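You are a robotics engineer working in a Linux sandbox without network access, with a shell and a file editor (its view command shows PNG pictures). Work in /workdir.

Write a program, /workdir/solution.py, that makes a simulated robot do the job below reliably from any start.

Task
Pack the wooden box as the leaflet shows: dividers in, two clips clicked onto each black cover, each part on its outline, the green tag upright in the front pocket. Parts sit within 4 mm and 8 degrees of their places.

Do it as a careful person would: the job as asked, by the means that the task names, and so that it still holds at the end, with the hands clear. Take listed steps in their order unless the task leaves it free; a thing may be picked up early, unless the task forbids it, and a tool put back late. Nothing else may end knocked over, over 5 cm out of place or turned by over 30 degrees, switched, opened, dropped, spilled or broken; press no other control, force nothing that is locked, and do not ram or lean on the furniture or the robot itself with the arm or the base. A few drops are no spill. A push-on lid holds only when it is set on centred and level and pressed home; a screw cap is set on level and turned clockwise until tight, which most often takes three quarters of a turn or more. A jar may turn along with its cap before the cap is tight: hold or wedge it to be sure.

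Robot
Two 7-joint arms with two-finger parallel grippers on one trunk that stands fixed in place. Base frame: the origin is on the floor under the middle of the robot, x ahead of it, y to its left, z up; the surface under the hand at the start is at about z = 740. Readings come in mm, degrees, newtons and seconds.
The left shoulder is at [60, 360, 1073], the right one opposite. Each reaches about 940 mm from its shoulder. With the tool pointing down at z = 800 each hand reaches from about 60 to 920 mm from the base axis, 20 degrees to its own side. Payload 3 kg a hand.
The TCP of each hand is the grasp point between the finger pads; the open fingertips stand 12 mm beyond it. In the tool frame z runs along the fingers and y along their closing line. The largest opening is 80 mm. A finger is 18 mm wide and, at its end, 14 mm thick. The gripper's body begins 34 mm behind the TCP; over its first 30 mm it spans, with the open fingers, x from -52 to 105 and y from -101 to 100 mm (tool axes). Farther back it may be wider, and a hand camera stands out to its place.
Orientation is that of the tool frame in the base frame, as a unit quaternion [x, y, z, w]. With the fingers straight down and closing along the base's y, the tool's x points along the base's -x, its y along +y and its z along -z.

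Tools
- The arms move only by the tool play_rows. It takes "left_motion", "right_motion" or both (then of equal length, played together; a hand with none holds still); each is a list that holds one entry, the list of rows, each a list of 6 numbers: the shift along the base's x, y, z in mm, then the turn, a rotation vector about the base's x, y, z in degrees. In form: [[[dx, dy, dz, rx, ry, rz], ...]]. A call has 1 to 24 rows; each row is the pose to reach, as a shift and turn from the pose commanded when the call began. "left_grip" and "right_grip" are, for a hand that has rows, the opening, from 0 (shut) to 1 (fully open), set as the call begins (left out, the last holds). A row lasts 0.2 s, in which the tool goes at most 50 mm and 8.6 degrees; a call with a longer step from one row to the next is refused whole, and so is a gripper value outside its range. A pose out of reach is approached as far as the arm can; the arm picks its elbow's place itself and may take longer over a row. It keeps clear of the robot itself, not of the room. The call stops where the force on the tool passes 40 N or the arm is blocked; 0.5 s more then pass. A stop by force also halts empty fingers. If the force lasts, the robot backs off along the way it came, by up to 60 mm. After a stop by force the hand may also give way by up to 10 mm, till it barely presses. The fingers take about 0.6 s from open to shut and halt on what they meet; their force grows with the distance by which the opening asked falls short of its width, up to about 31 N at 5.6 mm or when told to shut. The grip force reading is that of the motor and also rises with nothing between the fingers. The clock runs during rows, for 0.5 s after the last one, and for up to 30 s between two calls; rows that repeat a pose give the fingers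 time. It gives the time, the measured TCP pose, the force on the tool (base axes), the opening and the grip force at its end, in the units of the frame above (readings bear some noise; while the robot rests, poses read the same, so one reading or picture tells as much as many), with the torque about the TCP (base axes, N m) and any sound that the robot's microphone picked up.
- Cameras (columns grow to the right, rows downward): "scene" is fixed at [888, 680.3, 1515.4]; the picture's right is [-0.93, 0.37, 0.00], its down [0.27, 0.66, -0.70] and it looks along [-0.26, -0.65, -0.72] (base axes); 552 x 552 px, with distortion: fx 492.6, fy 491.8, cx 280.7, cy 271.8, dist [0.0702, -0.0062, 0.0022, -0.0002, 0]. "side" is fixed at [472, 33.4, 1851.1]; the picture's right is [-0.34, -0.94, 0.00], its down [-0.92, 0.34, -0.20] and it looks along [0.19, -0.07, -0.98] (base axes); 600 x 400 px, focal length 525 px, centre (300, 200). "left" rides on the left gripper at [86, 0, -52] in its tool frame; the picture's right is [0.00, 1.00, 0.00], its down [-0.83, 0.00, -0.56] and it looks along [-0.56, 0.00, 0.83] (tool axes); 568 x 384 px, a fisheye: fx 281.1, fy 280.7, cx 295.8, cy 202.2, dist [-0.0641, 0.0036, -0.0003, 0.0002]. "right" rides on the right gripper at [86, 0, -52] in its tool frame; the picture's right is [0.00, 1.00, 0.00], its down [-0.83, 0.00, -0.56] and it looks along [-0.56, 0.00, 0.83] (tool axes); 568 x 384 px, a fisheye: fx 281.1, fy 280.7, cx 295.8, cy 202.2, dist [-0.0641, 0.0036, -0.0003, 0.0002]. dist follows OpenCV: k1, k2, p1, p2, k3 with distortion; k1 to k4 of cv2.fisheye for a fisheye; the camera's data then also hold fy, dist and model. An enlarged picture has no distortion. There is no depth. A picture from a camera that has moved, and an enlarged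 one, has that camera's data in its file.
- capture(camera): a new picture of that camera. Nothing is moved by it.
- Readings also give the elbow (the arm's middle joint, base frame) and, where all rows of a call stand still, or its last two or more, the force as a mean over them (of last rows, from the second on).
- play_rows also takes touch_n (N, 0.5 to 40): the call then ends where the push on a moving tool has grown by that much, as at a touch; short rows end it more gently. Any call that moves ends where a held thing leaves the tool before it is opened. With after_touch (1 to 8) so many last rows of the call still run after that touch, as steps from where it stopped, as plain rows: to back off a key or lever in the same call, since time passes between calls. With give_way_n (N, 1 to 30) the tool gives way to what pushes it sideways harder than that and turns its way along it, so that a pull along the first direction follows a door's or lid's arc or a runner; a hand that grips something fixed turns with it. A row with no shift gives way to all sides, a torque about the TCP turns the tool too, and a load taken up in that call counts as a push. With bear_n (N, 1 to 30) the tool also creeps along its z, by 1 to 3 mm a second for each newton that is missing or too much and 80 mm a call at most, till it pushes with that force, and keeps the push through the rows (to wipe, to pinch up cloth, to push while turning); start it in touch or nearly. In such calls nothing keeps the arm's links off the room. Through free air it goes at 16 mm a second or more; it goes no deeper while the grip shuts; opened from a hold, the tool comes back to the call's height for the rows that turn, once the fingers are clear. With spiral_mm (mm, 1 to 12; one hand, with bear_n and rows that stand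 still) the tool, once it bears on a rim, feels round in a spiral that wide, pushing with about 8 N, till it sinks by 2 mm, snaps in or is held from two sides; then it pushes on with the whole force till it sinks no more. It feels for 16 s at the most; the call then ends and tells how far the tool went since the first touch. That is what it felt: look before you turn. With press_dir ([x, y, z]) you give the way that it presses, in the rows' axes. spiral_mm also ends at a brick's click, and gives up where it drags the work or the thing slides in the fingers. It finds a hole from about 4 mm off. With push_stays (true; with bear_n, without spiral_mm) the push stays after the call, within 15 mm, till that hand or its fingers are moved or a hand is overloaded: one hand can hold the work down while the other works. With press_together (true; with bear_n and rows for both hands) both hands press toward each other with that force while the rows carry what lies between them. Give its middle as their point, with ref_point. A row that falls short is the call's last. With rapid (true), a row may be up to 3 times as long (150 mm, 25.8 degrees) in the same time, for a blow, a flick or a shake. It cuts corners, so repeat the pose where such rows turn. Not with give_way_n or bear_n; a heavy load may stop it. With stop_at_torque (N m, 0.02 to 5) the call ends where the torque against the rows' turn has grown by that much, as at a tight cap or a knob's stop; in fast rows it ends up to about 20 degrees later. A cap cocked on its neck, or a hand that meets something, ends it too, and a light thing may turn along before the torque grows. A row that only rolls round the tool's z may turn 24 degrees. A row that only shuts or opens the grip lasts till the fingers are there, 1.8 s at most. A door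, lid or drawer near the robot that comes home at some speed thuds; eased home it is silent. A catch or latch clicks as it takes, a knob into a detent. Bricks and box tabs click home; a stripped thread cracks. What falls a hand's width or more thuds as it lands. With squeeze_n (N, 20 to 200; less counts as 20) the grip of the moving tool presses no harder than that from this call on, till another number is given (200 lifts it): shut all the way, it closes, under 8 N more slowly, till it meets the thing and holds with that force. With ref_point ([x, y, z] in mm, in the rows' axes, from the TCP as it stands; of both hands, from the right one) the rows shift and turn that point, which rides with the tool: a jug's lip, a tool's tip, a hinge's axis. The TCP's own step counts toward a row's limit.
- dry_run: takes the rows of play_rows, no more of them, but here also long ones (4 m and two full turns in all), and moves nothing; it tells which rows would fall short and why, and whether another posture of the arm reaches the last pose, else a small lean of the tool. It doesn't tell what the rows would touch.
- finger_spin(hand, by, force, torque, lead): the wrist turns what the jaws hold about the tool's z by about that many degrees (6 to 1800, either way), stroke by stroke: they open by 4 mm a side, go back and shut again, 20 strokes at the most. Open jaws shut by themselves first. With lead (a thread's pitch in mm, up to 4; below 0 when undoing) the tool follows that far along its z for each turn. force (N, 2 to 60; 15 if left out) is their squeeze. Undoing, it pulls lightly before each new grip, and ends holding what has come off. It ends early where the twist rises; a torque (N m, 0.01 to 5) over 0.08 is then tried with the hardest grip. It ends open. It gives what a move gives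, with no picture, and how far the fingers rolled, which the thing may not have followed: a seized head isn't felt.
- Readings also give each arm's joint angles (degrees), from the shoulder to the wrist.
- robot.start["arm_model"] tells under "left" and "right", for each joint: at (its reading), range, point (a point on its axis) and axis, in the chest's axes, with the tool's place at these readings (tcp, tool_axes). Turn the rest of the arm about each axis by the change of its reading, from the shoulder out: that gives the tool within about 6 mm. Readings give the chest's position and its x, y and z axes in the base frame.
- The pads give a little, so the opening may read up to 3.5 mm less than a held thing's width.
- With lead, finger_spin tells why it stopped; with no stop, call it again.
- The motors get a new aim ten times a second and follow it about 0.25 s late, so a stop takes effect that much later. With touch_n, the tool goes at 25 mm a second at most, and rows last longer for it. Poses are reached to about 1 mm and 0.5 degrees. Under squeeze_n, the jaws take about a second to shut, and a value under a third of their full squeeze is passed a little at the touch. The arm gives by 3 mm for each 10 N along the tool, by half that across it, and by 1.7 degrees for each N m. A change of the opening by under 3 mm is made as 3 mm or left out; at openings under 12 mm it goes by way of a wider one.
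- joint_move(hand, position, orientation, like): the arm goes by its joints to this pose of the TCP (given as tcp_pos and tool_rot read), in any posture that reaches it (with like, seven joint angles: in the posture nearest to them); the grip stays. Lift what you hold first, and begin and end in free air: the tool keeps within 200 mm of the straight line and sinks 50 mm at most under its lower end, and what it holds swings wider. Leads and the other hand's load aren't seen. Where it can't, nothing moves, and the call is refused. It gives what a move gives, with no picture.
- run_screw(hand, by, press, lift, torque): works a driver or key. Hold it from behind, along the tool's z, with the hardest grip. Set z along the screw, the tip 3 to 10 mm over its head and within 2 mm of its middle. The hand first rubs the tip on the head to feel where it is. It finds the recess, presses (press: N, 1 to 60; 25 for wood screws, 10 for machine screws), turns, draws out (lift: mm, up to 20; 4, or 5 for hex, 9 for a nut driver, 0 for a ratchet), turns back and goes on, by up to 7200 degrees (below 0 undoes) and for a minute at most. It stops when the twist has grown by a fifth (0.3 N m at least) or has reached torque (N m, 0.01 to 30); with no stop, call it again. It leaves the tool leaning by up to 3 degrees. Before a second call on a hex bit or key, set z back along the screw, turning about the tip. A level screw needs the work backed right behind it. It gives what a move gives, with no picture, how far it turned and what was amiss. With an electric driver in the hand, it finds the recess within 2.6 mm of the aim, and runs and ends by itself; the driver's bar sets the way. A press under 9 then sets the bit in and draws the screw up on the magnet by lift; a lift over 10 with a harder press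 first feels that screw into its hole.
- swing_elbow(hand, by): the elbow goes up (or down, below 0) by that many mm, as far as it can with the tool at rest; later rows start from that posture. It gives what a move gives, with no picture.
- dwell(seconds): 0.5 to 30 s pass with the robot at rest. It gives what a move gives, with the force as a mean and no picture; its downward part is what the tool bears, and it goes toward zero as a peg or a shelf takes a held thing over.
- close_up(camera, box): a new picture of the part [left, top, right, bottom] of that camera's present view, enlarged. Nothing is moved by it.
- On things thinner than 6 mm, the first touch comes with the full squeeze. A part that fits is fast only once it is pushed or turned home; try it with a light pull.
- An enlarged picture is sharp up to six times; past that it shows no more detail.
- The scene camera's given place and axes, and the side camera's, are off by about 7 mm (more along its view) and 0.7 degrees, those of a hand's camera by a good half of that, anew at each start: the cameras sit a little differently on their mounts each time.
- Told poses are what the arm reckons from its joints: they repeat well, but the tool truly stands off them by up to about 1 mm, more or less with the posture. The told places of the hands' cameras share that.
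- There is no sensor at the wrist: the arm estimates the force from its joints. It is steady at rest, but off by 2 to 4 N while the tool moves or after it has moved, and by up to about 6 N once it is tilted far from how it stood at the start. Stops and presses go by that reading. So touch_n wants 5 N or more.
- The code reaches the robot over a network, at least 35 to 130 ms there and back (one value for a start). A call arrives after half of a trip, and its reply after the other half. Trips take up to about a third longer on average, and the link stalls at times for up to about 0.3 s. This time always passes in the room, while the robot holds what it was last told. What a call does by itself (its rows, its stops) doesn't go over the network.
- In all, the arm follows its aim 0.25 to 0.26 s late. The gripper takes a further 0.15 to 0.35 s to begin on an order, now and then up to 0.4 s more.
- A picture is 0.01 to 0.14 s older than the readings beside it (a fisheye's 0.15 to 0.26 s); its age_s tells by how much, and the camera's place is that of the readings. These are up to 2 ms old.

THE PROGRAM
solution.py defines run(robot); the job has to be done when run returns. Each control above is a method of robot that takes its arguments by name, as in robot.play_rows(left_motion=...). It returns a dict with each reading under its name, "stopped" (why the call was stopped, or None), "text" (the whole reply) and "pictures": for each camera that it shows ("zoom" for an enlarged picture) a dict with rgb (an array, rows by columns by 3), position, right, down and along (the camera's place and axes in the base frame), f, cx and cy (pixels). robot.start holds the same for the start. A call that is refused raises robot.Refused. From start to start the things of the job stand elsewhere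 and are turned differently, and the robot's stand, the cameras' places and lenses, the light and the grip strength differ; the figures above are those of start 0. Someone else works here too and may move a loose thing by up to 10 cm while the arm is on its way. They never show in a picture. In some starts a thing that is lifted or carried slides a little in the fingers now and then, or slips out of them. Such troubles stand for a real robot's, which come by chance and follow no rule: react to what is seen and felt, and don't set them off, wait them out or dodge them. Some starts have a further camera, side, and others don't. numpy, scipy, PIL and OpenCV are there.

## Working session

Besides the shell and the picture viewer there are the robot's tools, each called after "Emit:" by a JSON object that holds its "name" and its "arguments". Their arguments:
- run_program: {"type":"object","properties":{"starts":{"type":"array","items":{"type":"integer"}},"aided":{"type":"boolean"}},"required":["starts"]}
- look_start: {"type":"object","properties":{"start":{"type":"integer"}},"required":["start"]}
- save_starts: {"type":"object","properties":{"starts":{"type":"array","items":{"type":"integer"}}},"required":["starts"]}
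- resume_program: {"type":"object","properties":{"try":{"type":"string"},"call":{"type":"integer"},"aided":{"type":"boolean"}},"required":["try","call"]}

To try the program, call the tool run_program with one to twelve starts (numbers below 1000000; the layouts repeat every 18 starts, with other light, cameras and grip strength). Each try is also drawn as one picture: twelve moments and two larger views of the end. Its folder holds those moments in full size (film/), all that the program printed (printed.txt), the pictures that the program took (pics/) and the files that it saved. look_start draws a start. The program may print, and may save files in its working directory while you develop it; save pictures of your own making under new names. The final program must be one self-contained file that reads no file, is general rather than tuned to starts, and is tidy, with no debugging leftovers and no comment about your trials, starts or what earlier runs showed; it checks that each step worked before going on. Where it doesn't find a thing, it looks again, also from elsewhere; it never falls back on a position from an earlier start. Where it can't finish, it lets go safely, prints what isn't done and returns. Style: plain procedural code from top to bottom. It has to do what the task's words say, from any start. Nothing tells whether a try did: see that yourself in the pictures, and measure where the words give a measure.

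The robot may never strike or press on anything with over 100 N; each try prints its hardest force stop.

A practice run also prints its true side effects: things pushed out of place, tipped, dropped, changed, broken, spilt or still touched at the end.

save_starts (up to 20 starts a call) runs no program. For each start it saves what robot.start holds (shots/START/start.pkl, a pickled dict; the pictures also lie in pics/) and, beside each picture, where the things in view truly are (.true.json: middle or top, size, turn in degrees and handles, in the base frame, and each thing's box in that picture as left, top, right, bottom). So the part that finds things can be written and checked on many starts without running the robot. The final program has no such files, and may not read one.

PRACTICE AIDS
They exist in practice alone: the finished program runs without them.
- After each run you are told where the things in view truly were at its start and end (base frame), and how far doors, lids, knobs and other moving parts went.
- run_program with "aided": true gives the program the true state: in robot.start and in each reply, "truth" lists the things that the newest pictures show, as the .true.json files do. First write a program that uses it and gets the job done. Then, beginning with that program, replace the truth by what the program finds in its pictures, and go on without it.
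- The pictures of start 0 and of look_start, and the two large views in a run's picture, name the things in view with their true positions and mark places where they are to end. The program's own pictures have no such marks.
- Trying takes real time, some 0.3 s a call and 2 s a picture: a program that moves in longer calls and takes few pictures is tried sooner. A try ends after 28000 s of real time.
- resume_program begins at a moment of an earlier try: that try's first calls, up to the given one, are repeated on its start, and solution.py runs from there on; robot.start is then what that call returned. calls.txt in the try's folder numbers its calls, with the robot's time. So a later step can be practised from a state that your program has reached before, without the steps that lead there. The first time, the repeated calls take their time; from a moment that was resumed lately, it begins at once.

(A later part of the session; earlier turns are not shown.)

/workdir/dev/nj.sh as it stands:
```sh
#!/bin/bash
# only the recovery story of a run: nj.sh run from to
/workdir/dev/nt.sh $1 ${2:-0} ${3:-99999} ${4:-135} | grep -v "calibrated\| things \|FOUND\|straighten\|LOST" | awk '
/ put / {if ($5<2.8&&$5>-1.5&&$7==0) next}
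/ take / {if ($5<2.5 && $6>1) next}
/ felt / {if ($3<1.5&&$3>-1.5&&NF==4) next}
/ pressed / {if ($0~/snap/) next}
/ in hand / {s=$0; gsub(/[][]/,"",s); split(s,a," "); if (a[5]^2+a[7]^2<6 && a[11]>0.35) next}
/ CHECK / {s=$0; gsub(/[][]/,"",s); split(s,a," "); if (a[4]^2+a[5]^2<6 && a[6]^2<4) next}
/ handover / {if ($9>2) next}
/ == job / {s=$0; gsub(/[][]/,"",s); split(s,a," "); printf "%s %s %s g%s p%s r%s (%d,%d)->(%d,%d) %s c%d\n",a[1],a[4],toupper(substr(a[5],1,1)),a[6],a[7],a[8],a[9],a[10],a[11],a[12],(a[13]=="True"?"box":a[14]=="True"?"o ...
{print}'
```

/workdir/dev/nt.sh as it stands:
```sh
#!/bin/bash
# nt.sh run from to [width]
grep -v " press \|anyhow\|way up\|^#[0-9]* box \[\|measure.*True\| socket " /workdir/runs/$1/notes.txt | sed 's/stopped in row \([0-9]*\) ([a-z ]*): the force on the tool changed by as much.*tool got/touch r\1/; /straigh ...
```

Emit:
{"name": "run_program", "arguments": {"starts": [0,1,2,3,4,5,6,7,8,9,10,11], "aided": true}}

```text
start 0: the program ran to its end; ended at 1064 s after 414 calls; force stops 0; side effects: none; picture: runs/024_start0/film.png
truly, at the start (base frame, mm): wooden set box middle [710.0, -9.0, 769.0], turned -93.0 degrees; long divider middle [695.0, 230.0, 769.0], turned 0.0 degrees; short divider middle [695.0, 320.0, 769.0], turned 0.0 degrees; short divider middle [695.0, 275.0, 769.0], turned 0.0 degrees; black trim cover middle [482.0, -122.0, 747.0], turned -90.0 degrees; grey pull cup middle [470.0, -296.0, 755.0], turned -59.0 degrees; silver switch bezel middle [611.0, -426.0, 748.0], turned -13.0 degrees; black trim cover middle [715.0, -237.0, 747.0], turned -71.0 degrees; grey pull cup middle [871.0, -305.0, 755.0], turned 40.0 degrees; silver switch bezel middle [737.0,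 -361.0, 748.0], turned 96.0 degrees; green lot tag middle [785.0, 405.0, 778.0], turned -90.0 degrees; white cover clip middle [473.0, 286.0, 752.0], turned -77.0 degrees; white cover clip middle [645.0, 444.0, 752.0], turned -63.0 degrees; white cover clip middle [665.0, 386.0, 752.0], turned -92.0 degrees; white cover clip middle [727.0, 401.0, 752.0], turned 171.0 degrees
truly, at the end (base frame, mm): wooden set box middle [710.0, -9.0, 769.0], turned -93.0 degrees; long divider middle [715.0, -10.0, 773.0], turned 87.0 degrees; short divider middle [718.0, 38.0, 773.0], turned -3.0 degrees; short divider middle [714.0, -58.0, 773.0], turned -3.0 degrees; black trim cover middle [482.0, -122.0, 747.0], turned -90.0 degrees; grey pull cup middle [470.0, -296.0, 755.0], turned -59.0 degrees; silver switch bezel middle [611.0, -426.0, 748.0], turned -13.0 degrees; black trim cover middle [715.0, -237.0, 747.0], turned -71.0 degrees; grey pull cup middle [871.0, -305.0, 755.0], turned 40.0 degrees; silver switch bezel middle [737.0, -361.0, 748.0], turned 96.0 degrees; green lot tag middle [785.0, 405.0, 778.0], turned -90.0 degrees; white cover clip middle [473.0, 286.0, 752.0], turned -77.0 degrees; white cover clip middle [645.0, 444.0, 752.0], turned -63.0 degrees; white cover clip middle [665.0, 386.0, 752.0], turned -92.0 degrees; white cover clip middle [727.0, 401.0, 752.0], turned 171.0 degrees; leaflet middle [1015.0, -23.0, 873.0], turned -93.0 degrees
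dividers done

start 1: the program ran to its end; ended at 1127 s after 436 calls; force stops 2, the hardest at 49 N; side effects: none; picture: runs/024_start1/film.png
truly, at the start (base frame, mm): wooden set box middle [612.0, 18.0, 769.0], turned -28.0 degrees; long divider middle [695.0, 230.0, 769.0], turned 0.0 degrees; short divider middle [695.0, 320.0, 769.0], turned 0.0 degrees; short divider middle [695.0, 275.0, 769.0], turned 0.0 degrees; black trim cover middle [586.0, -234.0, 747.0], turned -96.0 degrees; grey pull cup middle [615.0, -317.0, 755.0], turned -91.0 degrees; silver switch bezel middle [647.0, -421.0, 748.0], turned -175.0 degrees; black trim cover middle [754.0, -252.0, 747.0], turned -95.0 degrees; grey pull cup middle [488.0, -337.0, 755.0], turned 47.0 degrees; silver switch bezel middle [805.0, -327.0, 748.0], turned -92.0 degrees; green lot tag middle [785.0, 405.0, 778.0], turned -90.0 degrees; white cover clip middle [461.0, 294.0, 752.0], turned -88.0 degrees; white cover clip middle [536.0, 381.0, 752.0], turned -85.0 degrees; white cover clip middle [666.0, 391.0, 752.0], turned -49.0 degrees; white cover clip middle [706.0, 435.0, 752.0], turned -90.0 degrees; blue stock tote middle [670.0, 600.0, 777.0], turned -90.0 degrees
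truly, at the end (base frame, mm): wooden set box middle [610.0, 16.0, 769.0], turned -27.0 degrees; long divider middle [612.0, 20.0, 773.0], turned -27.0 degrees; short divider middle [655.0, -2.0, 773.0], turned 63.0 degrees; short divider middle [570.0, 43.0, 773.0], turned -117.0 degrees; black trim cover middle [586.0, -234.0, 747.0], turned -96.0 degrees; grey pull cup middle [615.0, -317.0, 755.0], turned -91.0 degrees; silver switch bezel middle [647.0, -421.0, 748.0], turned -175.0 degrees; black trim cover middle [754.0, -252.0, 747.0], turned -95.0 degrees; grey pull cup middle [488.0, -337.0, 755.0], turned 47.0 degrees; silver switch bezel middle [805.0, -327.0, 748.0], turned -92.0 degrees; green lot tag middle [785.0, 405.0, 778.0], turned -90.0 degrees; white cover clip middle [461.0, 295.0, 752.0], turned -88.0 degrees; white cover clip middle [536.0, 381.0, 752.0], turned -85.0 degrees; white cover clip middle [666.0, 391.0, 752.0], turned -49.0 degrees; white cover clip middle [706.0, 435.0, 752.0], turned -90.0 degrees; leaflet middle [935.0, -28.0, 873.0], turned -89.0 degrees
dividers done

start 2: the program ran to its end; ended at 636 s after 245 calls; force stops 0; side effects: none; picture: runs/024_start2/film.png
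truly, at the start (base frame, mm): wooden set box middle [657.0, 57.0, 769.0], turned 176.0 degrees; long divider middle [695.0, 230.0, 769.0], turned 0.0 degrees; short divider middle [695.0, 320.0, 769.0], turned 0.0 degrees; short divider middle [695.0, 275.0, 769.0], turned 0.0 degrees; black trim cover middle [572.0, -237.0, 747.0], turned -72.0 degrees; grey pull cup middle [606.0, -356.0, 755.0], turned -109.0 degrees; silver switch bezel middle [404.0, -42.0, 748.0], turned 8.0 degrees; black trim cover middle [713.0, -159.0, 747.0], turned -59.0 degrees; grey pull cup middle [648.0, -456.0, 755.0], turned 102.0 degrees; silver switch bezel middle [890.0, -405.0, 748.0], turned -147.0 degrees; green lot tag middle [785.0, 405.0, 778.0], turned -90.0 degrees; white cover clip middle [467.0, 342.0, 752.0], turned 176.0 degrees; white cover clip middle [561.0, 395.0, 752.0], turned -10.0 degrees; white cover clip middle [603.0, 416.0, 752.0], turned -77.0 degrees; white cover clip middle [671.0, 422.0, 752.0], turned -173.0 degrees; blue stock tote middle [670.0, 600.0, 777.0], turned -90.0 degrees
truly, at the end (base frame, mm): wooden set box middle [653.0, 52.0, 769.0], turned 177.0 degrees; long divider middle [652.0, 48.0, 773.0], turned -3.0 degrees; short divider middle [701.0, 44.0, 773.0], turned -93.0 degrees; short divider middle [604.0, 51.0, 773.0], turned -93.0 degrees; black trim cover middle [572.0, -237.0, 747.0], turned -72.0 degrees; grey pull cup middle [606.0, -356.0, 755.0], turned -109.0 degrees; silver switch bezel middle [404.0, -42.0, 748.0], turned 8.0 degrees; black trim cover middle [713.0, -159.0, 747.0], turned -59.0 degrees; grey pull cup middle [648.0, -456.0, 755.0], turned 102.0 degrees; silver switch bezel middle [890.0, -405.0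, 748.0], turned -147.0 degrees; green lot tag middle [785.0, 405.0, 778.0], turned -90.0 degrees; white cover clip middle [467.0, 342.0, 752.0], turned 176.0 degrees; white cover clip middle [561.0, 395.0, 752.0], turned -10.0 degrees; white cover clip middle [603.0, 416.0, 752.0], turned -77.0 degrees; white cover clip middle [671.0, 422.0, 752.0], turned -173.0 degrees; blue stock tote middle [670.0, -600.0, 777.0], turned -90.0 degrees
dividers done

start 3: the program ran to its end; ended at 2246 s after 800 calls; force stops 0; side effects: none; picture: runs/024_start3/film.png
truly, at the start (base frame, mm): wooden set box middle [734.0, -43.0, 769.0], turned 87.0 degrees; long divider middle [745.0, 180.0, 769.0], turned 0.0 degrees; short divider middle [745.0, 270.0, 769.0], turned 0.0 degrees; short divider middle [745.0, 225.0, 769.0], turned 0.0 degrees; black trim cover middle [581.0, -285.0, 747.0], turned -60.0 degrees; grey pull cup middle [932.0, -339.0, 755.0], turned 0.0 degrees; silver switch bezel middle [556.0, -480.0, 748.0], turned 48.0 degrees; black trim cover middle [712.0, -265.0, 747.0], turned -89.0 degrees; grey pull cup middle [722.0, -359.0, 755.0], turned -103.0 degrees; silver switch bezel middle [791.0, -447.0, 748.0], turned -90.0 degrees; green lot tag middle [835.0, 355.0, 778.0], turned -90.0 degrees; white cover clip middle [700.0, 398.0, 752.0], turned -107.0 degrees; white cover clip middle [549.0, 363.0, 752.0], turned -78.0 degrees; white cover clip middle [659.0, 363.0, 752.0], turned -94.0 degrees; white cover clip middle [745.0, 333.0, 752.0], turned -108.0 degrees
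truly, at the end (base frame, mm): wooden set box middle [732.0, -49.0, 769.0], turned 88.0 degrees; long divider middle [727.0, -49.0, 773.0], turned -92.0 degrees; short divider middle [662.0, 132.0, 746.0], turned 2.0 degrees; short divider middle [666.0, 135.0, 742.0], turned 1.0 degrees; black trim cover middle [581.0, -285.0, 747.0], turned -60.0 degrees; grey pull cup middle [932.0, -339.0, 755.0], turned 0.0 degrees; silver switch bezel middle [556.0, -480.0, 748.0], turned 48.0 degrees; black trim cover middle [712.0, -265.0, 747.0], turned -89.0 degrees; grey pull cup middle [722.0, -359.0, 755.0], turned -103.0 degrees; silver switch bezel middle [791.0, -447.0, 748.0], turned -90.0 degrees; green lot tag middle [835.0, 355.0, 778.0], turned -90.0 degrees; white cover clip middle [700.0, 398.0, 752.0], turned -107.0 degrees; white cover clip middle [549.0, 363.0, 752.0], turned -78.0 degrees; white cover clip middle [659.0, 363.0, 752.0], turned -94.0 degrees; white cover clip middle [745.0, 333.0, 752.0], turned -108.0 degrees; leaflet middle [1044.0, -51.0, 873.0], turned -96.0 degrees
call cap

start 4: the program ran to its end; ended at 1065 s after 390 calls; force stops 0; side effects: none; picture: runs/024_start4/film.png
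truly, at the start (base frame, mm): wooden set box middle [636.0, 103.0, 769.0], turned -13.0 degrees; long divider middle [695.0, 330.0, 769.0], turned 0.0 degrees; short divider middle [695.0, 420.0, 769.0], turned 0.0 degrees; short divider middle [695.0, 375.0, 769.0], turned 0.0 degrees; black trim cover middle [567.0, -125.0, 747.0], turned -83.0 degrees; grey pull cup middle [473.0, -277.0, 755.0], turned 63.0 degrees; silver switch bezel middle [640.0, -251.0, 748.0], turned 25.0 degrees; black trim cover middle [737.0, -115.0, 747.0], turned -80.0 degrees; grey pull cup middle [415.0, -124.0, 755.0], turned -38.0 degrees; silver switch bezel middle [865.0, -220.0, 748.0], turned 157.0 degrees; green lot tag middle [785.0, 505.0, 778.0], turned -90.0 degrees; white cover clip middle [532.0, 383.0, 752.0], turned 15.0 degrees; white cover clip middle [548.0, 432.0, 752.0], turned -79.0 degrees; white cover clip middle [625.0, 552.0, 752.0], turned 164.0 degrees; white cover clip middle [718.0, 508.0, 752.0], turned -25.0 degrees; blue stock tote middle [670.0, 700.0, 777.0], turned -90.0 degrees
truly, at the end (base frame, mm): wooden set box middle [636.0, 103.0, 769.0], turned -13.0 degrees; long divider middle [637.0, 108.0, 773.0], turned -13.0 degrees; short divider middle [590.0, 118.0, 773.0], turned -103.0 degrees; short divider middle [685.0, 97.0, 773.0], turned 77.0 degrees; black trim cover middle [567.0, -125.0, 747.0], turned -83.0 degrees; grey pull cup middle [473.0, -277.0, 755.0], turned 63.0 degrees; silver switch bezel middle [640.0, -251.0, 748.0], turned 25.0 degrees; black trim cover middle [737.0, -115.0, 747.0], turned -80.0 degrees; grey pull cup middle [415.0, -124.0, 755.0], turned -38.0 degrees; silver switch bezel middle [865.0,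 -220.0, 748.0], turned 157.0 degrees; green lot tag middle [785.0, 505.0, 778.0], turned -90.0 degrees; white cover clip middle [532.0, 383.0, 752.0], turned 15.0 degrees; white cover clip middle [548.0, 432.0, 752.0], turned -79.0 degrees; white cover clip middle [625.0, 552.0, 752.0], turned 164.0 degrees; white cover clip middle [718.0, 508.0, 752.0], turned -25.0 degrees; leaflet middle [984.0, 191.0, 873.0], turned -98.0 degrees
dividers done

start 5: the program ran to its end; ended at 2252 s after 800 calls; force stops 2, the hardest at 49 N; side effects: none; picture: runs/024_start5/film.png
truly, at the start (base frame, mm): wooden set box middle [669.0, 89.0, 769.0], turned -96.0 degrees; long divider middle [695.0, 330.0, 769.0], turned 0.0 degrees; short divider middle [695.0, 420.0, 769.0], turned 0.0 degrees; short divider middle [695.0, 375.0, 769.0], turned 0.0 degrees; black trim cover middle [556.0, -161.0, 747.0], turned -114.0 degrees; grey pull cup middle [504.0, -273.0, 755.0], turned 22.0 degrees; silver switch bezel middle [435.0, -133.0, 748.0], turned -62.0 degrees; black trim cover middle [797.0, -133.0, 747.0], turned 97.0 degrees; grey pull cup middle [795.0, -220.0, 755.0], turned -95.0 degrees; silver switch bezel middle [688.0, -358.0, 748.0], turned 124.0 degrees; green lot tag middle [785.0, 505.0, 778.0], turned -90.0 degrees; white cover clip middle [533.0, 503.0, 752.0], turned -90.0 degrees; white cover clip middle [515.0, 429.0, 752.0], turned -124.0 degrees; white cover clip middle [601.0, 503.0, 752.0], turned -82.0 degrees; white cover clip middle [620.0, 550.0, 752.0], turned 127.0 degrees; blue stock tote middle [670.0, 700.0, 777.0], turned -90.0 degrees
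truly, at the end (base frame, mm): wooden set box middle [669.0, 88.0, 769.0], turned -96.0 degrees; long divider middle [674.0, 87.0, 773.0], turned 84.0 degrees; short divider middle [644.0, 476.0, 742.0], turned -1.0 degrees; short divider middle [680.0, 135.0, 773.0], turned -6.0 degrees; black trim cover middle [556.0, -161.0, 747.0], turned -114.0 degrees; grey pull cup middle [504.0, -273.0, 755.0], turned 22.0 degrees; silver switch bezel middle [435.0, -133.0, 748.0], turned -62.0 degrees; black trim cover middle [797.0, -133.0, 747.0], turned 97.0 degrees; grey pull cup middle [795.0, -220.0, 755.0], turned -95.0 degrees; silver switch bezel middle [688.0, -358.0, 748.0], turned 124.0 degrees; green lot tag middle [785.0, 520.0, 778.0], turned -91.0 degrees; white cover clip middle [524.0, 500.0, 752.0], turned -102.0 degrees; white cover clip middle [515.0, 429.0, 752.0], turned -124.0 degrees; white cover clip middle [605.0, 520.0, 752.0], turned -97.0 degrees; white cover clip middle [620.0, 550.0, 752.0], turned 127.0 degrees; blue stock tote middle [670.0, -500.0, 777.0], turned -90.0 degrees
call cap

start 6: the program ran to its end; ended at 941 s after 386 calls; force stops 0; side effects: none; picture: runs/024_start6/film.png
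truly, at the start (base frame, mm): wooden set box middle [730.0, 60.0, 769.0], turned -96.0 degrees; long divider middle [745.0, 280.0, 769.0], turned 0.0 degrees; short divider middle [745.0, 370.0, 769.0], turned 0.0 degrees; short divider middle [745.0, 325.0, 769.0], turned 0.0 degrees; black trim cover middle [654.0, -228.0, 747.0], turned -82.0 degrees; grey pull cup middle [496.0, 28.0, 755.0], turned -4.0 degrees; silver switch bezel middle [535.0, -245.0, 748.0], turned 133.0 degrees; black trim cover middle [824.0, -169.0, 747.0], turned -100.0 degrees; grey pull cup middle [768.0, -303.0, 755.0], turned -135.0 degrees; silver switch bezel middle [815.0, -403.0, 748.0], turned 104.0 degrees; green lot tag middle [835.0, 455.0, 778.0], turned -90.0 degrees; white cover clip middle [599.0, 344.0, 752.0], turned -3.0 degrees; white cover clip middle [526.0, 399.0, 752.0], turned -106.0 degrees; white cover clip middle [706.0, 487.0, 752.0], turned -108.0 degrees; white cover clip middle [754.0, 460.0, 752.0], turned -84.0 degrees; blue stock tote middle [720.0, -550.0, 777.0], turned -90.0 degrees
truly, at the end (base frame, mm): wooden set box middle [730.0, 60.0, 769.0], turned -96.0 degrees; long divider middle [734.0, 59.0, 773.0], turned 84.0 degrees; short divider middle [729.0, 11.0, 773.0], turned 174.0 degrees; short divider middle [738.0, 107.0, 773.0], turned 174.0 degrees; black trim cover middle [654.0, -228.0, 747.0], turned -82.0 degrees; grey pull cup middle [496.0, 28.0, 755.0], turned -4.0 degrees; silver switch bezel middle [535.0, -245.0, 748.0], turned 133.0 degrees; black trim cover middle [824.0, -169.0, 747.0], turned -100.0 degrees; grey pull cup middle [768.0, -303.0, 755.0], turned -135.0 degrees; silver switch bezel middle [815.0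, -403.0, 748.0], turned 104.0 degrees; green lot tag middle [835.0, 455.0, 778.0], turned -90.0 degrees; white cover clip middle [599.0, 344.0, 752.0], turned -3.0 degrees; white cover clip middle [526.0, 399.0, 752.0], turned -106.0 degrees; white cover clip middle [706.0, 487.0, 752.0], turned -108.0 degrees; white cover clip middle [754.0, 460.0, 752.0], turned -84.0 degrees; leaflet middle [1033.0, 106.0, 873.0], turned -95.0 degrees
dividers done

start 7: the program ran to its end; ended at 2324 s after 800 calls; force stops 1, the hardest at 40 N; side effects: none; picture: runs/024_start7/film.png
truly, at the start (base frame, mm): wooden set box middle [706.0, -24.0, 769.0], turned -94.0 degrees; long divider middle [695.0, 230.0, 769.0], turned 0.0 degrees; short divider middle [695.0, 320.0, 769.0], turned 0.0 degrees; short divider middle [695.0, 275.0, 769.0], turned 0.0 degrees; black trim cover middle [571.0, -250.0, 747.0], turned -89.0 degrees; grey pull cup middle [489.0, -86.0, 755.0], turned -173.0 degrees; silver switch bezel middle [552.0, -335.0, 748.0], turned -60.0 degrees; black trim cover middle [768.0, -235.0, 747.0], turned -88.0 degrees; grey pull cup middle [592.0, -440.0, 755.0], turned -70.0 degrees; silver switch bezel middle [689.0, -343.0, 748.0], turned -102.0 degrees; green lot tag middle [785.0, 405.0, 778.0], turned -90.0 degrees; white cover clip middle [437.0, 352.0, 752.0], turned -86.0 degrees; white cover clip middle [560.0, 426.0, 752.0], turned -176.0 degrees; white cover clip middle [550.0, 331.0, 752.0], turned -64.0 degrees; white cover clip middle [628.0, 427.0, 752.0], turned -84.0 degrees
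truly, at the end (base frame, mm): wooden set box middle [706.0, -23.0, 769.0], turned -94.0 degrees; long divider middle [710.0, -23.0, 773.0], turned -94.0 degrees; short divider middle [502.0, 181.0, 742.0], turned -6.0 degrees; short divider middle [506.0, 191.0, 746.0], turned -3.0 degrees; black trim cover middle [571.0, -250.0, 747.0], turned -89.0 degrees; grey pull cup middle [489.0, -86.0, 755.0], turned -173.0 degrees; silver switch bezel middle [552.0, -335.0, 748.0], turned -60.0 degrees; black trim cover middle [768.0, -235.0, 747.0], turned -88.0 degrees; grey pull cup middle [592.0, -440.0, 755.0], turned -70.0 degrees; silver switch bezel middle [689.0, -343.0, 748.0], turned -102.0 degrees; green lot tag middle [785.0, 405.0, 778.0], turned -90.0 degrees; white cover clip middle [437.0, 352.0, 752.0], turned -86.0 degrees; white cover clip middle [560.0, 426.0, 752.0], turned -176.0 degrees; white cover clip middle [550.0, 331.0, 752.0], turned -64.0 degrees; white cover clip middle [628.0, 427.0, 752.0], turned -84.0 degrees; leaflet middle [1001.0, -59.0, 873.0], turned -102.0 degrees
call cap

start 8: the program ran to its end; ended at 1126 s after 440 calls; force stops 0; side effects: none; picture: runs/024_start8/film.png
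truly, at the start (base frame, mm): wooden set box middle [640.0, -80.0, 769.0], turned -16.0 degrees; long divider middle [695.0, 130.0, 769.0], turned 0.0 degrees; short divider middle [695.0, 220.0, 769.0], turned 0.0 degrees; short divider middle [695.0, 175.0, 769.0], turned 0.0 degrees; black trim cover middle [604.0, -335.0, 747.0], turned -87.0 degrees; grey pull cup middle [436.0, -345.0, 755.0], turned 32.0 degrees; silver switch bezel middle [769.0, -572.0, 748.0], turned -97.0 degrees; black trim cover middle [810.0, -311.0, 747.0], turned -99.0 degrees; grey pull cup middle [534.0, -543.0, 755.0], turned 148.0 degrees; silver switch bezel middle [898.0, -493.0, 748.0], turned 65.0 degrees; green lot tag middle [785.0, 305.0, 778.0], turned -90.0 degrees; white cover clip middle [463.0, 253.0, 752.0], turned -104.0 degrees; white cover clip middle [555.0, 321.0, 752.0], turned -81.0 degrees; white cover clip middle [574.0, 268.0, 752.0], turned -15.0 degrees; white cover clip middle [851.0, 198.0, 752.0], turned -114.0 degrees; blue stock tote middle [670.0, -700.0, 777.0], turned -90.0 degrees
truly, at the end (base frame, mm): wooden set box middle [640.0, -80.0, 769.0], turned -16.0 degrees; long divider middle [641.0, -76.0, 773.0], turned 164.0 degrees; short divider middle [687.0, -89.0, 773.0], turned -106.0 degrees; short divider middle [595.0, -62.0, 773.0], turned -106.0 degrees; black trim cover middle [604.0, -335.0, 747.0], turned -87.0 degrees; grey pull cup middle [436.0, -345.0, 755.0], turned 32.0 degrees; silver switch bezel middle [769.0, -572.0, 748.0], turned -97.0 degrees; black trim cover middle [810.0, -311.0, 747.0], turned -99.0 degrees; grey pull cup middle [534.0, -543.0, 755.0], turned 148.0 degrees; silver switch bezel middle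 [898.0, -493.0, 748.0], turned 65.0 degrees; green lot tag middle [785.0, 305.0, 778.0], turned -90.0 degrees; white cover clip middle [463.0, 253.0, 752.0], turned -104.0 degrees; white cover clip middle [555.0, 321.0, 752.0], turned -81.0 degrees; white cover clip middle [574.0, 268.0, 752.0], turned -15.0 degrees; white cover clip middle [851.0, 198.0, 752.0], turned -114.0 degrees; leaflet middle [984.0, -94.0, 873.0], turned -87.0 degrees
dividers done

start 9: the program ran to its end; ended at 839 s after 334 calls; force stops 0; side effects: none; picture: runs/024_start9/film.png
truly, at the start (base frame, mm): wooden set box middle [692.0, -100.0, 769.0], turned -95.0 degrees; long divider middle [695.0, 130.0, 769.0], turned 0.0 degrees; short divider middle [695.0, 220.0, 769.0], turned 0.0 degrees; short divider middle [695.0, 175.0, 769.0], turned 0.0 degrees; black trim cover middle [575.0, -358.0, 747.0], turned -92.0 degrees; grey pull cup middle [479.0, -182.0, 755.0], turned 47.0 degrees; silver switch bezel middle [475.0, -531.0, 748.0], turned -78.0 degrees; black trim cover middle [708.0, -348.0, 747.0], turned -71.0 degrees; grey pull cup middle [485.0, -292.0, 755.0], turned -179.0 degrees; silver switch bezel middle [842.0, -425.0, 748.0], turned -114.0 degrees; green lot tag middle [785.0, 305.0, 778.0], turned -90.0 degrees; white cover clip middle [554.0, 301.0, 752.0], turned -74.0 degrees; white cover clip middle [491.0, 252.0, 752.0], turned -55.0 degrees; white cover clip middle [661.0, 286.0, 752.0], turned -178.0 degrees; white cover clip middle [710.0, 281.0, 752.0], turned -94.0 degrees
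truly, at the end (base frame, mm): wooden set box middle [692.0, -100.0, 769.0], turned -95.0 degrees; long divider middle [697.0, -100.0, 773.0], turned 84.0 degrees; short divider middle [692.0, -148.0, 773.0], turned 175.0 degrees; short divider middle [702.0, -53.0, 773.0], turned -5.0 degrees; black trim cover middle [575.0, -358.0, 747.0], turned -92.0 degrees; grey pull cup middle [479.0, -182.0, 755.0], turned 47.0 degrees; silver switch bezel middle [475.0, -531.0, 748.0], turned -78.0 degrees; black trim cover middle [708.0, -348.0, 747.0], turned -71.0 degrees; grey pull cup middle [485.0, -292.0, 755.0], turned -179.0 degrees; silver switch bezel middle [842.0, -425.0, 748.0], turned -114.0 degrees; green lot tag middle [785.0, 305.0, 778.0], turned -90.0 degrees; white cover clip middle [554.0, 301.0, 752.0], turned -74.0 degrees; white cover clip middle [491.0, 252.0, 752.0], turned -55.0 degrees; white cover clip middle [662.0, 291.0, 752.0], turned -177.0 degrees; white cover clip middle [711.0, 284.0, 752.0], turned -94.0 degrees; leaflet middle [977.0, -113.0, 873.0], turned -83.0 degrees
dividers done

start 10: the program ran to its end; ended at 1880 s after 679 calls; force stops 2, the hardest at 48 N; side effects: none; picture: runs/024_start10/film.png
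truly, at the start (base frame, mm): wooden set box middle [718.0, -38.0, 769.0], turned -89.0 degrees; long divider middle [695.0, 180.0, 769.0], turned 0.0 degrees; short divider middle [695.0, 270.0, 769.0], turned 0.0 degrees; short divider middle [695.0, 225.0, 769.0], turned 0.0 degrees; black trim cover middle [466.0, -237.0, 747.0], turned -122.0 degrees; grey pull cup middle [886.0, -344.0, 755.0], turned 131.0 degrees; silver switch bezel middle [506.0, -511.0, 748.0], turned -112.0 degrees; black trim cover middle [709.0, -327.0, 747.0], turned -102.0 degrees; grey pull cup middle [726.0, -410.0, 755.0], turned -92.0 degrees; silver switch bezel middle [455.0, -358.0, 748.0], turned 116.0 degrees; green lot tag middle [785.0, 355.0, 778.0], turned -90.0 degrees; white cover clip middle [588.0, 390.0, 752.0], turned -69.0 degrees; white cover clip middle [627.0, 335.0, 752.0], turned -117.0 degrees; white cover clip middle [550.0, 303.0, 752.0], turned 139.0 degrees; white cover clip middle [844.0, 244.0, 752.0], turned -64.0 degrees
truly, at the end (base frame, mm): wooden set box middle [716.0, -49.0, 769.0], turned -88.0 degrees; long divider middle [720.0, -49.0, 773.0], turned -88.0 degrees; short divider middle [722.0, -97.0, 773.0], turned 2.0 degrees; short divider middle [719.0, -1.0, 773.0], turned -178.0 degrees; black trim cover middle [466.0, -237.0, 747.0], turned -122.0 degrees; grey pull cup middle [886.0, -344.0, 755.0], turned 131.0 degrees; silver switch bezel middle [506.0, -511.0, 748.0], turned -112.0 degrees; black trim cover middle [709.0, -327.0, 747.0], turned -102.0 degrees; grey pull cup middle [726.0, -410.0, 755.0], turned -92.0 degrees; silver switch bezel middle [455.0, -358.0, 748.0], turned 116.0 degrees; green lot tag middle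 [785.0, 355.0, 778.0], turned -90.0 degrees; white cover clip middle [588.0, 390.0, 752.0], turned -69.0 degrees; white cover clip middle [627.0, 335.0, 752.0], turned -117.0 degrees; white cover clip middle [550.0, 303.0, 752.0], turned 139.0 degrees; white cover clip middle [844.0, 244.0, 752.0], turned -64.0 degrees; leaflet middle [1003.0, -24.0, 873.0], turned -80.0 degrees
dividers done

start 11: the program ran to its end; ended at 1379 s after 499 calls; force stops 0; side effects: none; picture: runs/024_start11/film.png
truly, at the start (base frame, mm): wooden set box middle [577.0, -40.0, 769.0], turned -179.0 degrees; long divider middle [695.0, 130.0, 769.0], turned 0.0 degrees; short divider middle [695.0, 220.0, 769.0], turned 0.0 degrees; short divider middle [695.0, 175.0, 769.0], turned 0.0 degrees; black trim cover middle [618.0, -327.0, 747.0], turned -92.0 degrees; grey pull cup middle [587.0, -432.0, 755.0], turned 45.0 degrees; silver switch bezel middle [670.0, -214.0, 748.0], turned 87.0 degrees; black trim cover middle [778.0, -297.0, 747.0], turned -71.0 degrees; grey pull cup middle [825.0, -474.0, 755.0], turned 140.0 degrees; silver switch bezel middle [506.0, -317.0, 748.0], turned -2.0 degrees; green lot tag middle [785.0, 305.0, 778.0], turned -90.0 degrees; white cover clip middle [603.0, 346.0, 752.0], turned -69.0 degrees; white cover clip middle [519.0, 284.0, 752.0], turned -47.0 degrees; white cover clip middle [544.0, 241.0, 752.0], turned -104.0 degrees; white cover clip middle [728.0, 314.0, 752.0], turned -44.0 degrees; blue stock tote middle [670.0, 500.0, 777.0], turned -90.0 degrees
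truly, at the end (base frame, mm): wooden set box middle [576.0, -40.0, 769.0], turned -179.0 degrees; long divider middle [576.0, -45.0, 773.0], turned 1.0 degrees; short divider middle [528.0, -47.0, 773.0], turned -89.0 degrees; short divider middle [624.0, -44.0, 773.0], turned -89.0 degrees; black trim cover middle [618.0, -327.0, 747.0], turned -92.0 degrees; grey pull cup middle [587.0, -432.0, 755.0], turned 45.0 degrees; silver switch bezel middle [670.0, -214.0, 748.0], turned 87.0 degrees; black trim cover middle [778.0, -297.0, 747.0], turned -71.0 degrees; grey pull cup middle [825.0, -474.0, 755.0], turned 140.0 degrees; silver switch bezel middle [506.0, -317.0, 748.0], turned -2.0 degrees; green lot tag middle [785.0, 305.0, 778.0], turned -90.0 degrees; white cover clip middle [603.0, 346.0, 752.0], turned -69.0 degrees; white cover clip middle [519.0, 284.0, 752.0], turned -47.0 degrees; white cover clip middle [544.0, 241.0, 752.0], turned -104.0 degrees; white cover clip middle [728.0, 314.0, 752.0], turned -44.0 degrees; blue stock tote middle [670.0, -700.0, 777.0], turned -90.0 degrees
dividers done
```

```bash
cd /workdir; sed -i 's/grep -v "calibrated/grep -v "anyhow\\|way up\\|calibrated/' dev/nj.sh; for s in 3 5 7; do echo "== $s"; dev/nj.sh 024_start$s 0 520 150 | sed -e 's/stopped in row [0-9]* ([a-z]* hand): //' -e 's/; the commanded pose.*//' -e 's/  truth True/T/' | grep -v "left the tool\|changed by as much\| things" | cut -c1-125 | head -34; done
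```

```text
== 3
#47 long L g0 p0 r0 (742,180)->(729,-43) box c9
#57 INJECT long 7 18
#76 T long [734.0 132.0 742.0] err [0.3 -0.4 0.0] tilt 90 90.00 box [175.1 4.4 -8.0]
#76 == drag long left [-78.2 -0.0 0.0] [602.1 150.0 756.0] [-206.4 49.8 -8.0]
#84 felt 0.10 4.00 -1.40
#105 T long [525.0 161.0 742.0] err [0.4 0.2 0.0] tilt 90 90.00 box [196.8 212.7 -8.0]
#105 long R g14 p0 r0 (520,138)->(744,179) over c75
#130 swing 0.00 0.85 0.85
#146 long L g0 p0 r0 (744,179)->(727,-46) box c9
#171 short L g0 p0 r0 (745,269)->(724,-94) box c10
#181 INJECT short 5 14
#200 T short [737.0 128.0 763.0] err [0.5 -0.4 0.0] tilt 10 10.20 box [173.9 -1.4 13.0]
#200 short L g0 p0 r0 (745,225)->(724,-94) box c7
#210 INJECT short 3 13
#239 T short [741.0 142.0 753.0] err [12.1 15.8 10.0] tilt 118 0.00 box [205.1 -15.2 13.0]
#239 short L g0 p0 r30 (753,157)->(724,-94) box c85
#242 measure short [-0.1 6.5 -0.2] 0.43 1.00 False
#247 take short left 0.34 0.00 -0.20
#277 T short [741.0 142.0 753.0] err [1.0 16.1 16.0] tilt 118 0.00 box [204.8 -3.6 19.0]
#277 short L g0 p0 r30 (742,158)->(725,-94) box c64
#280 measure short [16.1 8.4 0.1] 0.41 1.00 False
#285 take short left -0.26 0.00 1.20
#315 T short [741.0 142.0 753.0] err [-28.7 14.8 10.0] tilt 118 0.00 box [202.1 25.5 13.0]
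#315 == drag short left [-93.0 -0.0 0.0] [637.6 133.0 798.1] [-240.6 -42.1 11.0]
#324 felt -26.95 46.05 0.00
#370 T short [662.0 132.0 746.0] err [0.3 1.4 2.0] tilt 90 90.00 box [180.0 71.0 -2.0]
#370 short L g0 p0 r0 (712,156)->(724,-97) box c12
#373 measure short [13.3 17.1 0.3] 0.30 1.00 False
#378 take short left -0.60 0.00 0.80
#422 T short [662.0 132.0 746.0] err [56.4 -177.3 55.8] tilt 90 2.72 box [3.5 8.3 51.8]
#422 short R g0 p0 r0 (719,-45)->(724,-97) box c7
#436 take short right -0.20 0.00 -2.50
#476 T short [662.0 132.0 746.0] err [51.9 -201.7 66.4] tilt 90 31.51 box [-21.0 11.5 62.4]
#476 short R g0 p0 r0 (725,-70)->(724,-97) box c23
== 5
#46 long L g0 p0 r0 (694,330)->(674,87) box c6
#56 INJECT long 14 18
#62 felt -5.10 -0.20
#82 T long [647.0 122.0 779.0] err [0.6 -0.9 1.0] tilt 93 89.40 box [-30.5 -29.9 30.0]
#82 long R g10 p0 r0 (670,125)->(695,330) over c78
#108 swing -1.00 0.68 0.39
#124 long L g0 p0 r0 (695,330)->(673,87) box c6
#150 short L g0 p0 r0 (694,374)->(679,135) box c6
#160 INJECT short 1 11
#179 T short [697.0 378.0 769.0] err [0.4 -0.0 2.0] tilt 8 8.28 box [-291.7 -8.3 21.0]
#179 short L g0 p0 r0 (694,419)->(678,134) box c10
#190 INJECT short 2 13
#209 T short [696.0 456.0 759.0] err [0.1 0.6 0.3] tilt 120 121.02 box [-369.8 -18.4 9.3]
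#209 short L g0 p0 r0 (697,374)->(678,134) box c8
#235 == drag short left [-110.4 -0.0 0.0] [695.3 448.0 790.5] [-290.9 28.9 0.5]
#243 felt -20.04 38.54 1.20
#244 stop left the force on the tool passed its limit at 49 N (the readings are from after the stop); the commanded pos
#283 T short [650.0 468.0 746.0] err [-13.0 4.1 2.0] tilt 95 90.00 box [-379.7 -78.2 -2.0]
#283 == drag short left [-1.6 -0.0 0.0] [569.9 480.5 762.0] [-75.1 -270.6 10.5]
#290 felt -3.00 10.00 0.70
#291 stop left the force on the tool passed its limit at 40 N (the readings are from after the stop)
#309 T short [680.0 135.0 773.0] err [-15.6 -52.6 25.8] tilt 0 7.13 box [5.4 -8.7 48.8]
#309 short L g0 p0 r0 (667,82)->(668,39) box c9
#316 take short left 0.09 0.00 -0.20
#355 T short [680.0 135.0 773.0] err [-10.8 -36.4 46.1] tilt 0 16.82 box [-10.9 -5.9 69.1]
#355 short L g0 p0 r0 (675,97)->(668,39) box c13
#362 take short left 0.82 0.00 1.10
#401 T short [680.0 135.0 773.0] err [-10.9 -39.8 45.6] tilt 0 16.25 box [-7.4 -5.6 68.6]
#401 short L g0 p0 r0 (675,94)->(668,39) box c12
#408 take short left 0.24 0.00 1.30
#447 T short [680.0 135.0 773.0] err [-8.2 -33.3 46.2] tilt 0 11.34 box [-14.4 -3.9 69.2]
#447 short R g0 p0 r0 (676,101)->(668,39) box c11
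#456 take short right -0.05 0.00 2.00
#502 T short [680.0 135.0 773.0] err [-9.3 -40.3 46.7] tilt 0 12.14 box [-7.3 -4.0 69.7]
== 7
#57 T clip [550.0 331.0 752.0] err [0.8 -0.0 0.0] tilt 0 0.00 box [-343.6 -184.3 2.0]
#57 long L g0 p0 r0 (694,230)->(711,-24) box c7
#68 INJECT long 11 18
#87 T long [709.0 83.0 790.0] err [-0.4 -0.5 0.6] tilt 80 74.15 box [-106.8 -9.6 40.6]
#87 long R g17 p0 r0 (689,71)->(459,123) aside c163
#107 put long right 4.58 6.60 0
#130 T long [442.0 135.0 742.0] err [-0.0 -0.3 0.0] tilt 90 90.00 box [-140.1 -279.2 -8.0]
#130 long R g14 p0 r0 (462,123)->(695,230) over c70
#155 swing -0.50 0.81 0.78
#171 long L g0 p0 r0 (695,230)->(710,-25) box c7
#197 short L g0 p0 r0 (676,315)->(714,23) box c8
#209 INJECT short 6 13
#228 T short [702.0 173.0 742.0] err [0.3 -0.5 0.0] tilt 90 90.00 box [-196.0 -21.9 -8.0]
#228 short L g0 p0 r0 (694,274)->(714,23) box c5
#240 INJECT short 6 12
#284 T short [705.0 160.0 767.0] err [-0.2 0.1 0.0] tilt 0 0.00 box [-183.7 -18.6 17.0]
#284 == drag short left [-94.0 -0.0 0.0] [605.1 169.1 802.0] [1.5 40.4 2.5]
#294 felt 0.20 50.00 2.90
#333   truth False short [706.0 182.0 746.0] err [0.7 22.8 21.0] tilt 90 0.00 box [-229.1 -20.1 17.0]
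#371 T short [706.0 182.0 746.0] err [-0.1 -0.2 0.6] tilt 90 95.45 box [-205.4 -19.7 -3.4]
#407 T short [702.0 172.0 742.0] err [4.7 -182.0 52.6] tilt 90 1.95 box [-14.2 -4.8 44.6]
#407 short L g0 p0 r0 (707,-10)->(714,23) box c9
#417 take short left -0.11 0.00 3.10
#463 T short [702.0 172.0 742.0] err [-2.7 -214.5 72.2] tilt 90 26.70 box [18.2 -9.5 64.2]
#463 short L g0 p0 r0 (709,-43)->(713,22) box c18
#470 take short left 0.22 0.00 -0.70
#515 T short [706.0 182.0 746.0] err [-4.5 -7.3 17.6] tilt 90 101.31 box [-198.2 -23.2 13.6]
#515 == drag short left [-117.8 -0.0 0.0] [701.1 185.6 787.6] [-223.0 13.7 -3.0]
```

```bash
cd /workdir && for d in runs/024*; do awk -v d=${d#runs/024_start} '/FOUND/{s=$4} /truth True/{l=$0; gsub(/[][]/,"",l); split(l,a," "); e=sqrt(a[9]^2+a[10]^2+a[11]^2); printf "%s %s %s score %s err %.0f tilt %s/%d\n",d,$1,a[4],s,e,a[13],a[14]}' $d/notes.txt; done > /tmp/f.txt; echo good; awk '$7<=3{printf "%s ",$5}' /tmp/f.txt | tr ' ' '\n' | sort -n | tr '\n' ' '; echo; echo bad; awk '$7>3' /tmp/f.txt | sort -k5 -n -r | head -40 | column -c 200; for s in 1 10 11; do echo "== $s"; dev/nj.sh 024_start$s 0 700 150 | sed -e 's/stopped in row [0-9]* ([a-z]* hand): //' -e 's/; the commanded pose.*//' -e 's/  truth True/T/' -e 's/ box \[.*//' | grep -v "left the tool\|changed by as much\| things\|swing" | cut -c1-100 | head -30; done
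```

```text
good
0.58 0.60 0.68 0.68 0.68 0.68 0.69 0.70 0.70 0.70 0.71 0.71 0.71 0.72 0.73 0.73 0.75 0.76 0.77 0.77 0.77 0.78 0.81 0.82 0.83 0.83 0.83 0.84 0.85 0.85 0.85 0.86 0.87 0.87 0.87 0.87 0.87 0.87 0.87 0.88 0.89 0.90 0.91 0.91 0.92 0.92 0.93 0.93 0.93 0.93 0.94 0.94 0.94 0.94 0.96 0.97 0.98 0.99 1.00 
bad
== 1
#46 long L g0 p0 r0 (694,230)->(614,22) box c6
#55 INJECT long 0 11
#74 T long [697.0 243.0 762.0] err [0.5 -0.5 -0.5] tilt 90 90.00
#74 long L g5 p0 r0 (699,219)->(383,62) aside c167
#81 stop left the force on the tool passed its limit at 48 N (the readings are from after the stop)
#83 stop left the force on the tool passed its limit at 49 N (the readings are from after the stop)
#85 take long left 27.69 58.10 3.00
#105 T long [697.0 242.0 762.0] err [0.5 0.6 -0.1] tilt 90 90.00
#105 long L g3 p0 r0 (699,219)->(383,22) aside c168
#123 put long left 5.13 4.60 0
#145 T long [361.0 22.0 742.0] err [-0.0 0.1 0.0] tilt 90 90.00
#145 long R g16 p0 r0 (384,22)->(695,230) over c82
#187 long L g0 p0 r0 (695,230)->(614,22) box c6
#213 short L g0 p0 r0 (675,315)->(572,44) box c7
#225 INJECT short 11 21
#244 T short [605.0 191.0 745.0] err [-0.3 -0.2 2.2] tilt 99 102.22
#244 short L g0 p0 r0 (694,274)->(572,45) box c4
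#256 INJECT short 4 22
#275 T short [688.0 254.0 783.0] err [0.3 0.0 -0.9] tilt 0 0.00
#275 short L g0 p0 r0 (688,254)->(572,45) box c4
#302 == drag short left [-118.1 -0.0 0.0] [639.2 184.6 766.4] [-118.0 58.1 7.0]
#309 felt -5.16 14.36 -0.20
#330 T short [511.0 232.0 742.0] err [0.7 -0.4 0.0] tilt 90 90.00
#330 short L g2 p0 r0 (522,252)->(383,59) aside c161
#368 T short [360.0 59.0 742.0] err [0.6 0.1 0.0] tilt 90 90.00
#368 short R g5 p0 r0 (383,59)->(696,230) over c76
#410 short L g1 p0 r0 (696,230)->(654,-2) box c13
== 10
#47 long L g0 p0 r0 (694,179)->(722,-38) box c8
#57 INJECT long 15 17
#63 felt 25.00 -0.60
#82 T long [722.0 -25.0 798.0] err [0.1 0.0 0.5] tilt 10 10.24
#82 long R g0 p-8 r0 (722,-20)->(722,-38) box c17
#108 short L g0 p0 r0 (693,269)->(722,9) box c7
#120 INJECT short 6 12
#139 T short [705.0 137.0 763.0] err [0.4 0.3 0.0] tilt 0 0.00
#139 short L g0 p0 r0 (694,224)->(721,9) box c5
#149 INJECT short 4 11
#192 T short [705.0 136.0 762.0] err [12.5 -158.3 38.6] tilt 20 2.60
#192 short R g0 p0 r0 (718,-22)->(722,9) box c8
#206 take short right -0.07 0.00 -2.00
#250 T short [705.0 136.0 762.0] err [12.1 -159.6 52.5] tilt 20 15.56
#250 short L g0 p0 r0 (723,-23)->(722,9) box c13
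#262 take short left 0.95 0.00 -0.30
#305 T short [705.0 136.0 762.0] err [10.4 -176.4 46.3] tilt 20 3.36
#305 short L g0 p0 r0 (716,-40)->(721,9) box c7
#315 take short left -0.85 0.00 -0.50
#356 T short [705.0 136.0 762.0] err [-0.9 -6.6 1.0] tilt 20 0.00
#356 == drag short left [-89.2 -0.0 0.0] [805.0 147.3 798.0] [-217.2 18.1 -6.0]
#370 felt -37.70 46.00 0.30
#371 stop left the force on the tool passed its limit at 48 N (the readings are from after the stop)
#372 stop left the force on the tool passed its limit at 40 N (the readings are from after the stop)
#410 T short [679.0 137.0 746.0] err [-0.2 -0.3 0.8] tilt 90 87.16
#410 == drag short left [-60.1 -0.0 0.0] [578.8 148.0 763.1] [-193.3 -4.5 4.0]
#418 felt -3.00 11.10 0.60
#438 T short [488.0 137.0 746.0] err [-0.2 -0.2 6.7] tilt 90 75.72
#438 short R g7 p0 r0 (486,159)->(695,179) over c75
#450 take short right -1.61 0.00 -0.80
== 11
#46 long L g0 p0 r0 (693,130)->(577,-45) box c6
#56 INJECT long 4 11
#95 T long [671.0 93.0 763.0] err [0.5 -0.4 0.0] tilt 0 0.00
#95 == drag long left [-88.4 -0.0 0.0] [627.1 97.8 798.0] [-231.9 45.7 -6.5]
#103 felt 0.30 46.00 0.90
#134 T long [440.0 132.0 763.0] err [0.4 -0.3 0.0] tilt 0 0.00
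#134 long L g0 p0 r0 (440,131)->(576,-45) box c5
#160 short L g0 p0 r0 (693,218)->(625,-44) box c7
#170 INJECT short 8 17
#189 T short [630.0 131.0 762.0] err [-0.3 -0.8 -1.0] tilt 90 87.45
#189 short L g0 p0 r-9 (694,174)->(624,-44) box c32
#240 T short [693.0 174.0 769.0] err [-0.6 0.5 -6.0] tilt 0 0.00
#240 short L g0 p0 r-30 (692,174)->(625,-44) box c65
#294 T short [693.0 175.0 769.0] err [0.3 -0.2 0.0] tilt 0 0.00
#294 short L g1 p0 r-9 (693,174)->(625,-44) box c41
#307 INJECT short 2 17
#326 T short [694.0 202.0 762.0] err [-0.5 -0.3 -0.9] tilt 90 90.00
#326 short R g15 p0 r0 (693,178)->(694,220) over c91
#367 short L g0 p0 r0 (694,220)->(624,-44) box c4
#393 short L g10 p0 r0 (625,152)->(694,130) over c86
#428 put short right 6.20 5.80 0
#470 T short [696.0 132.0 777.0] err [0.3 -0.3 -2.3] tilt 5 5.55
#470 short L g0 p0 r0 (698,131)->(527,-46) box c8bash: column: command not found
```

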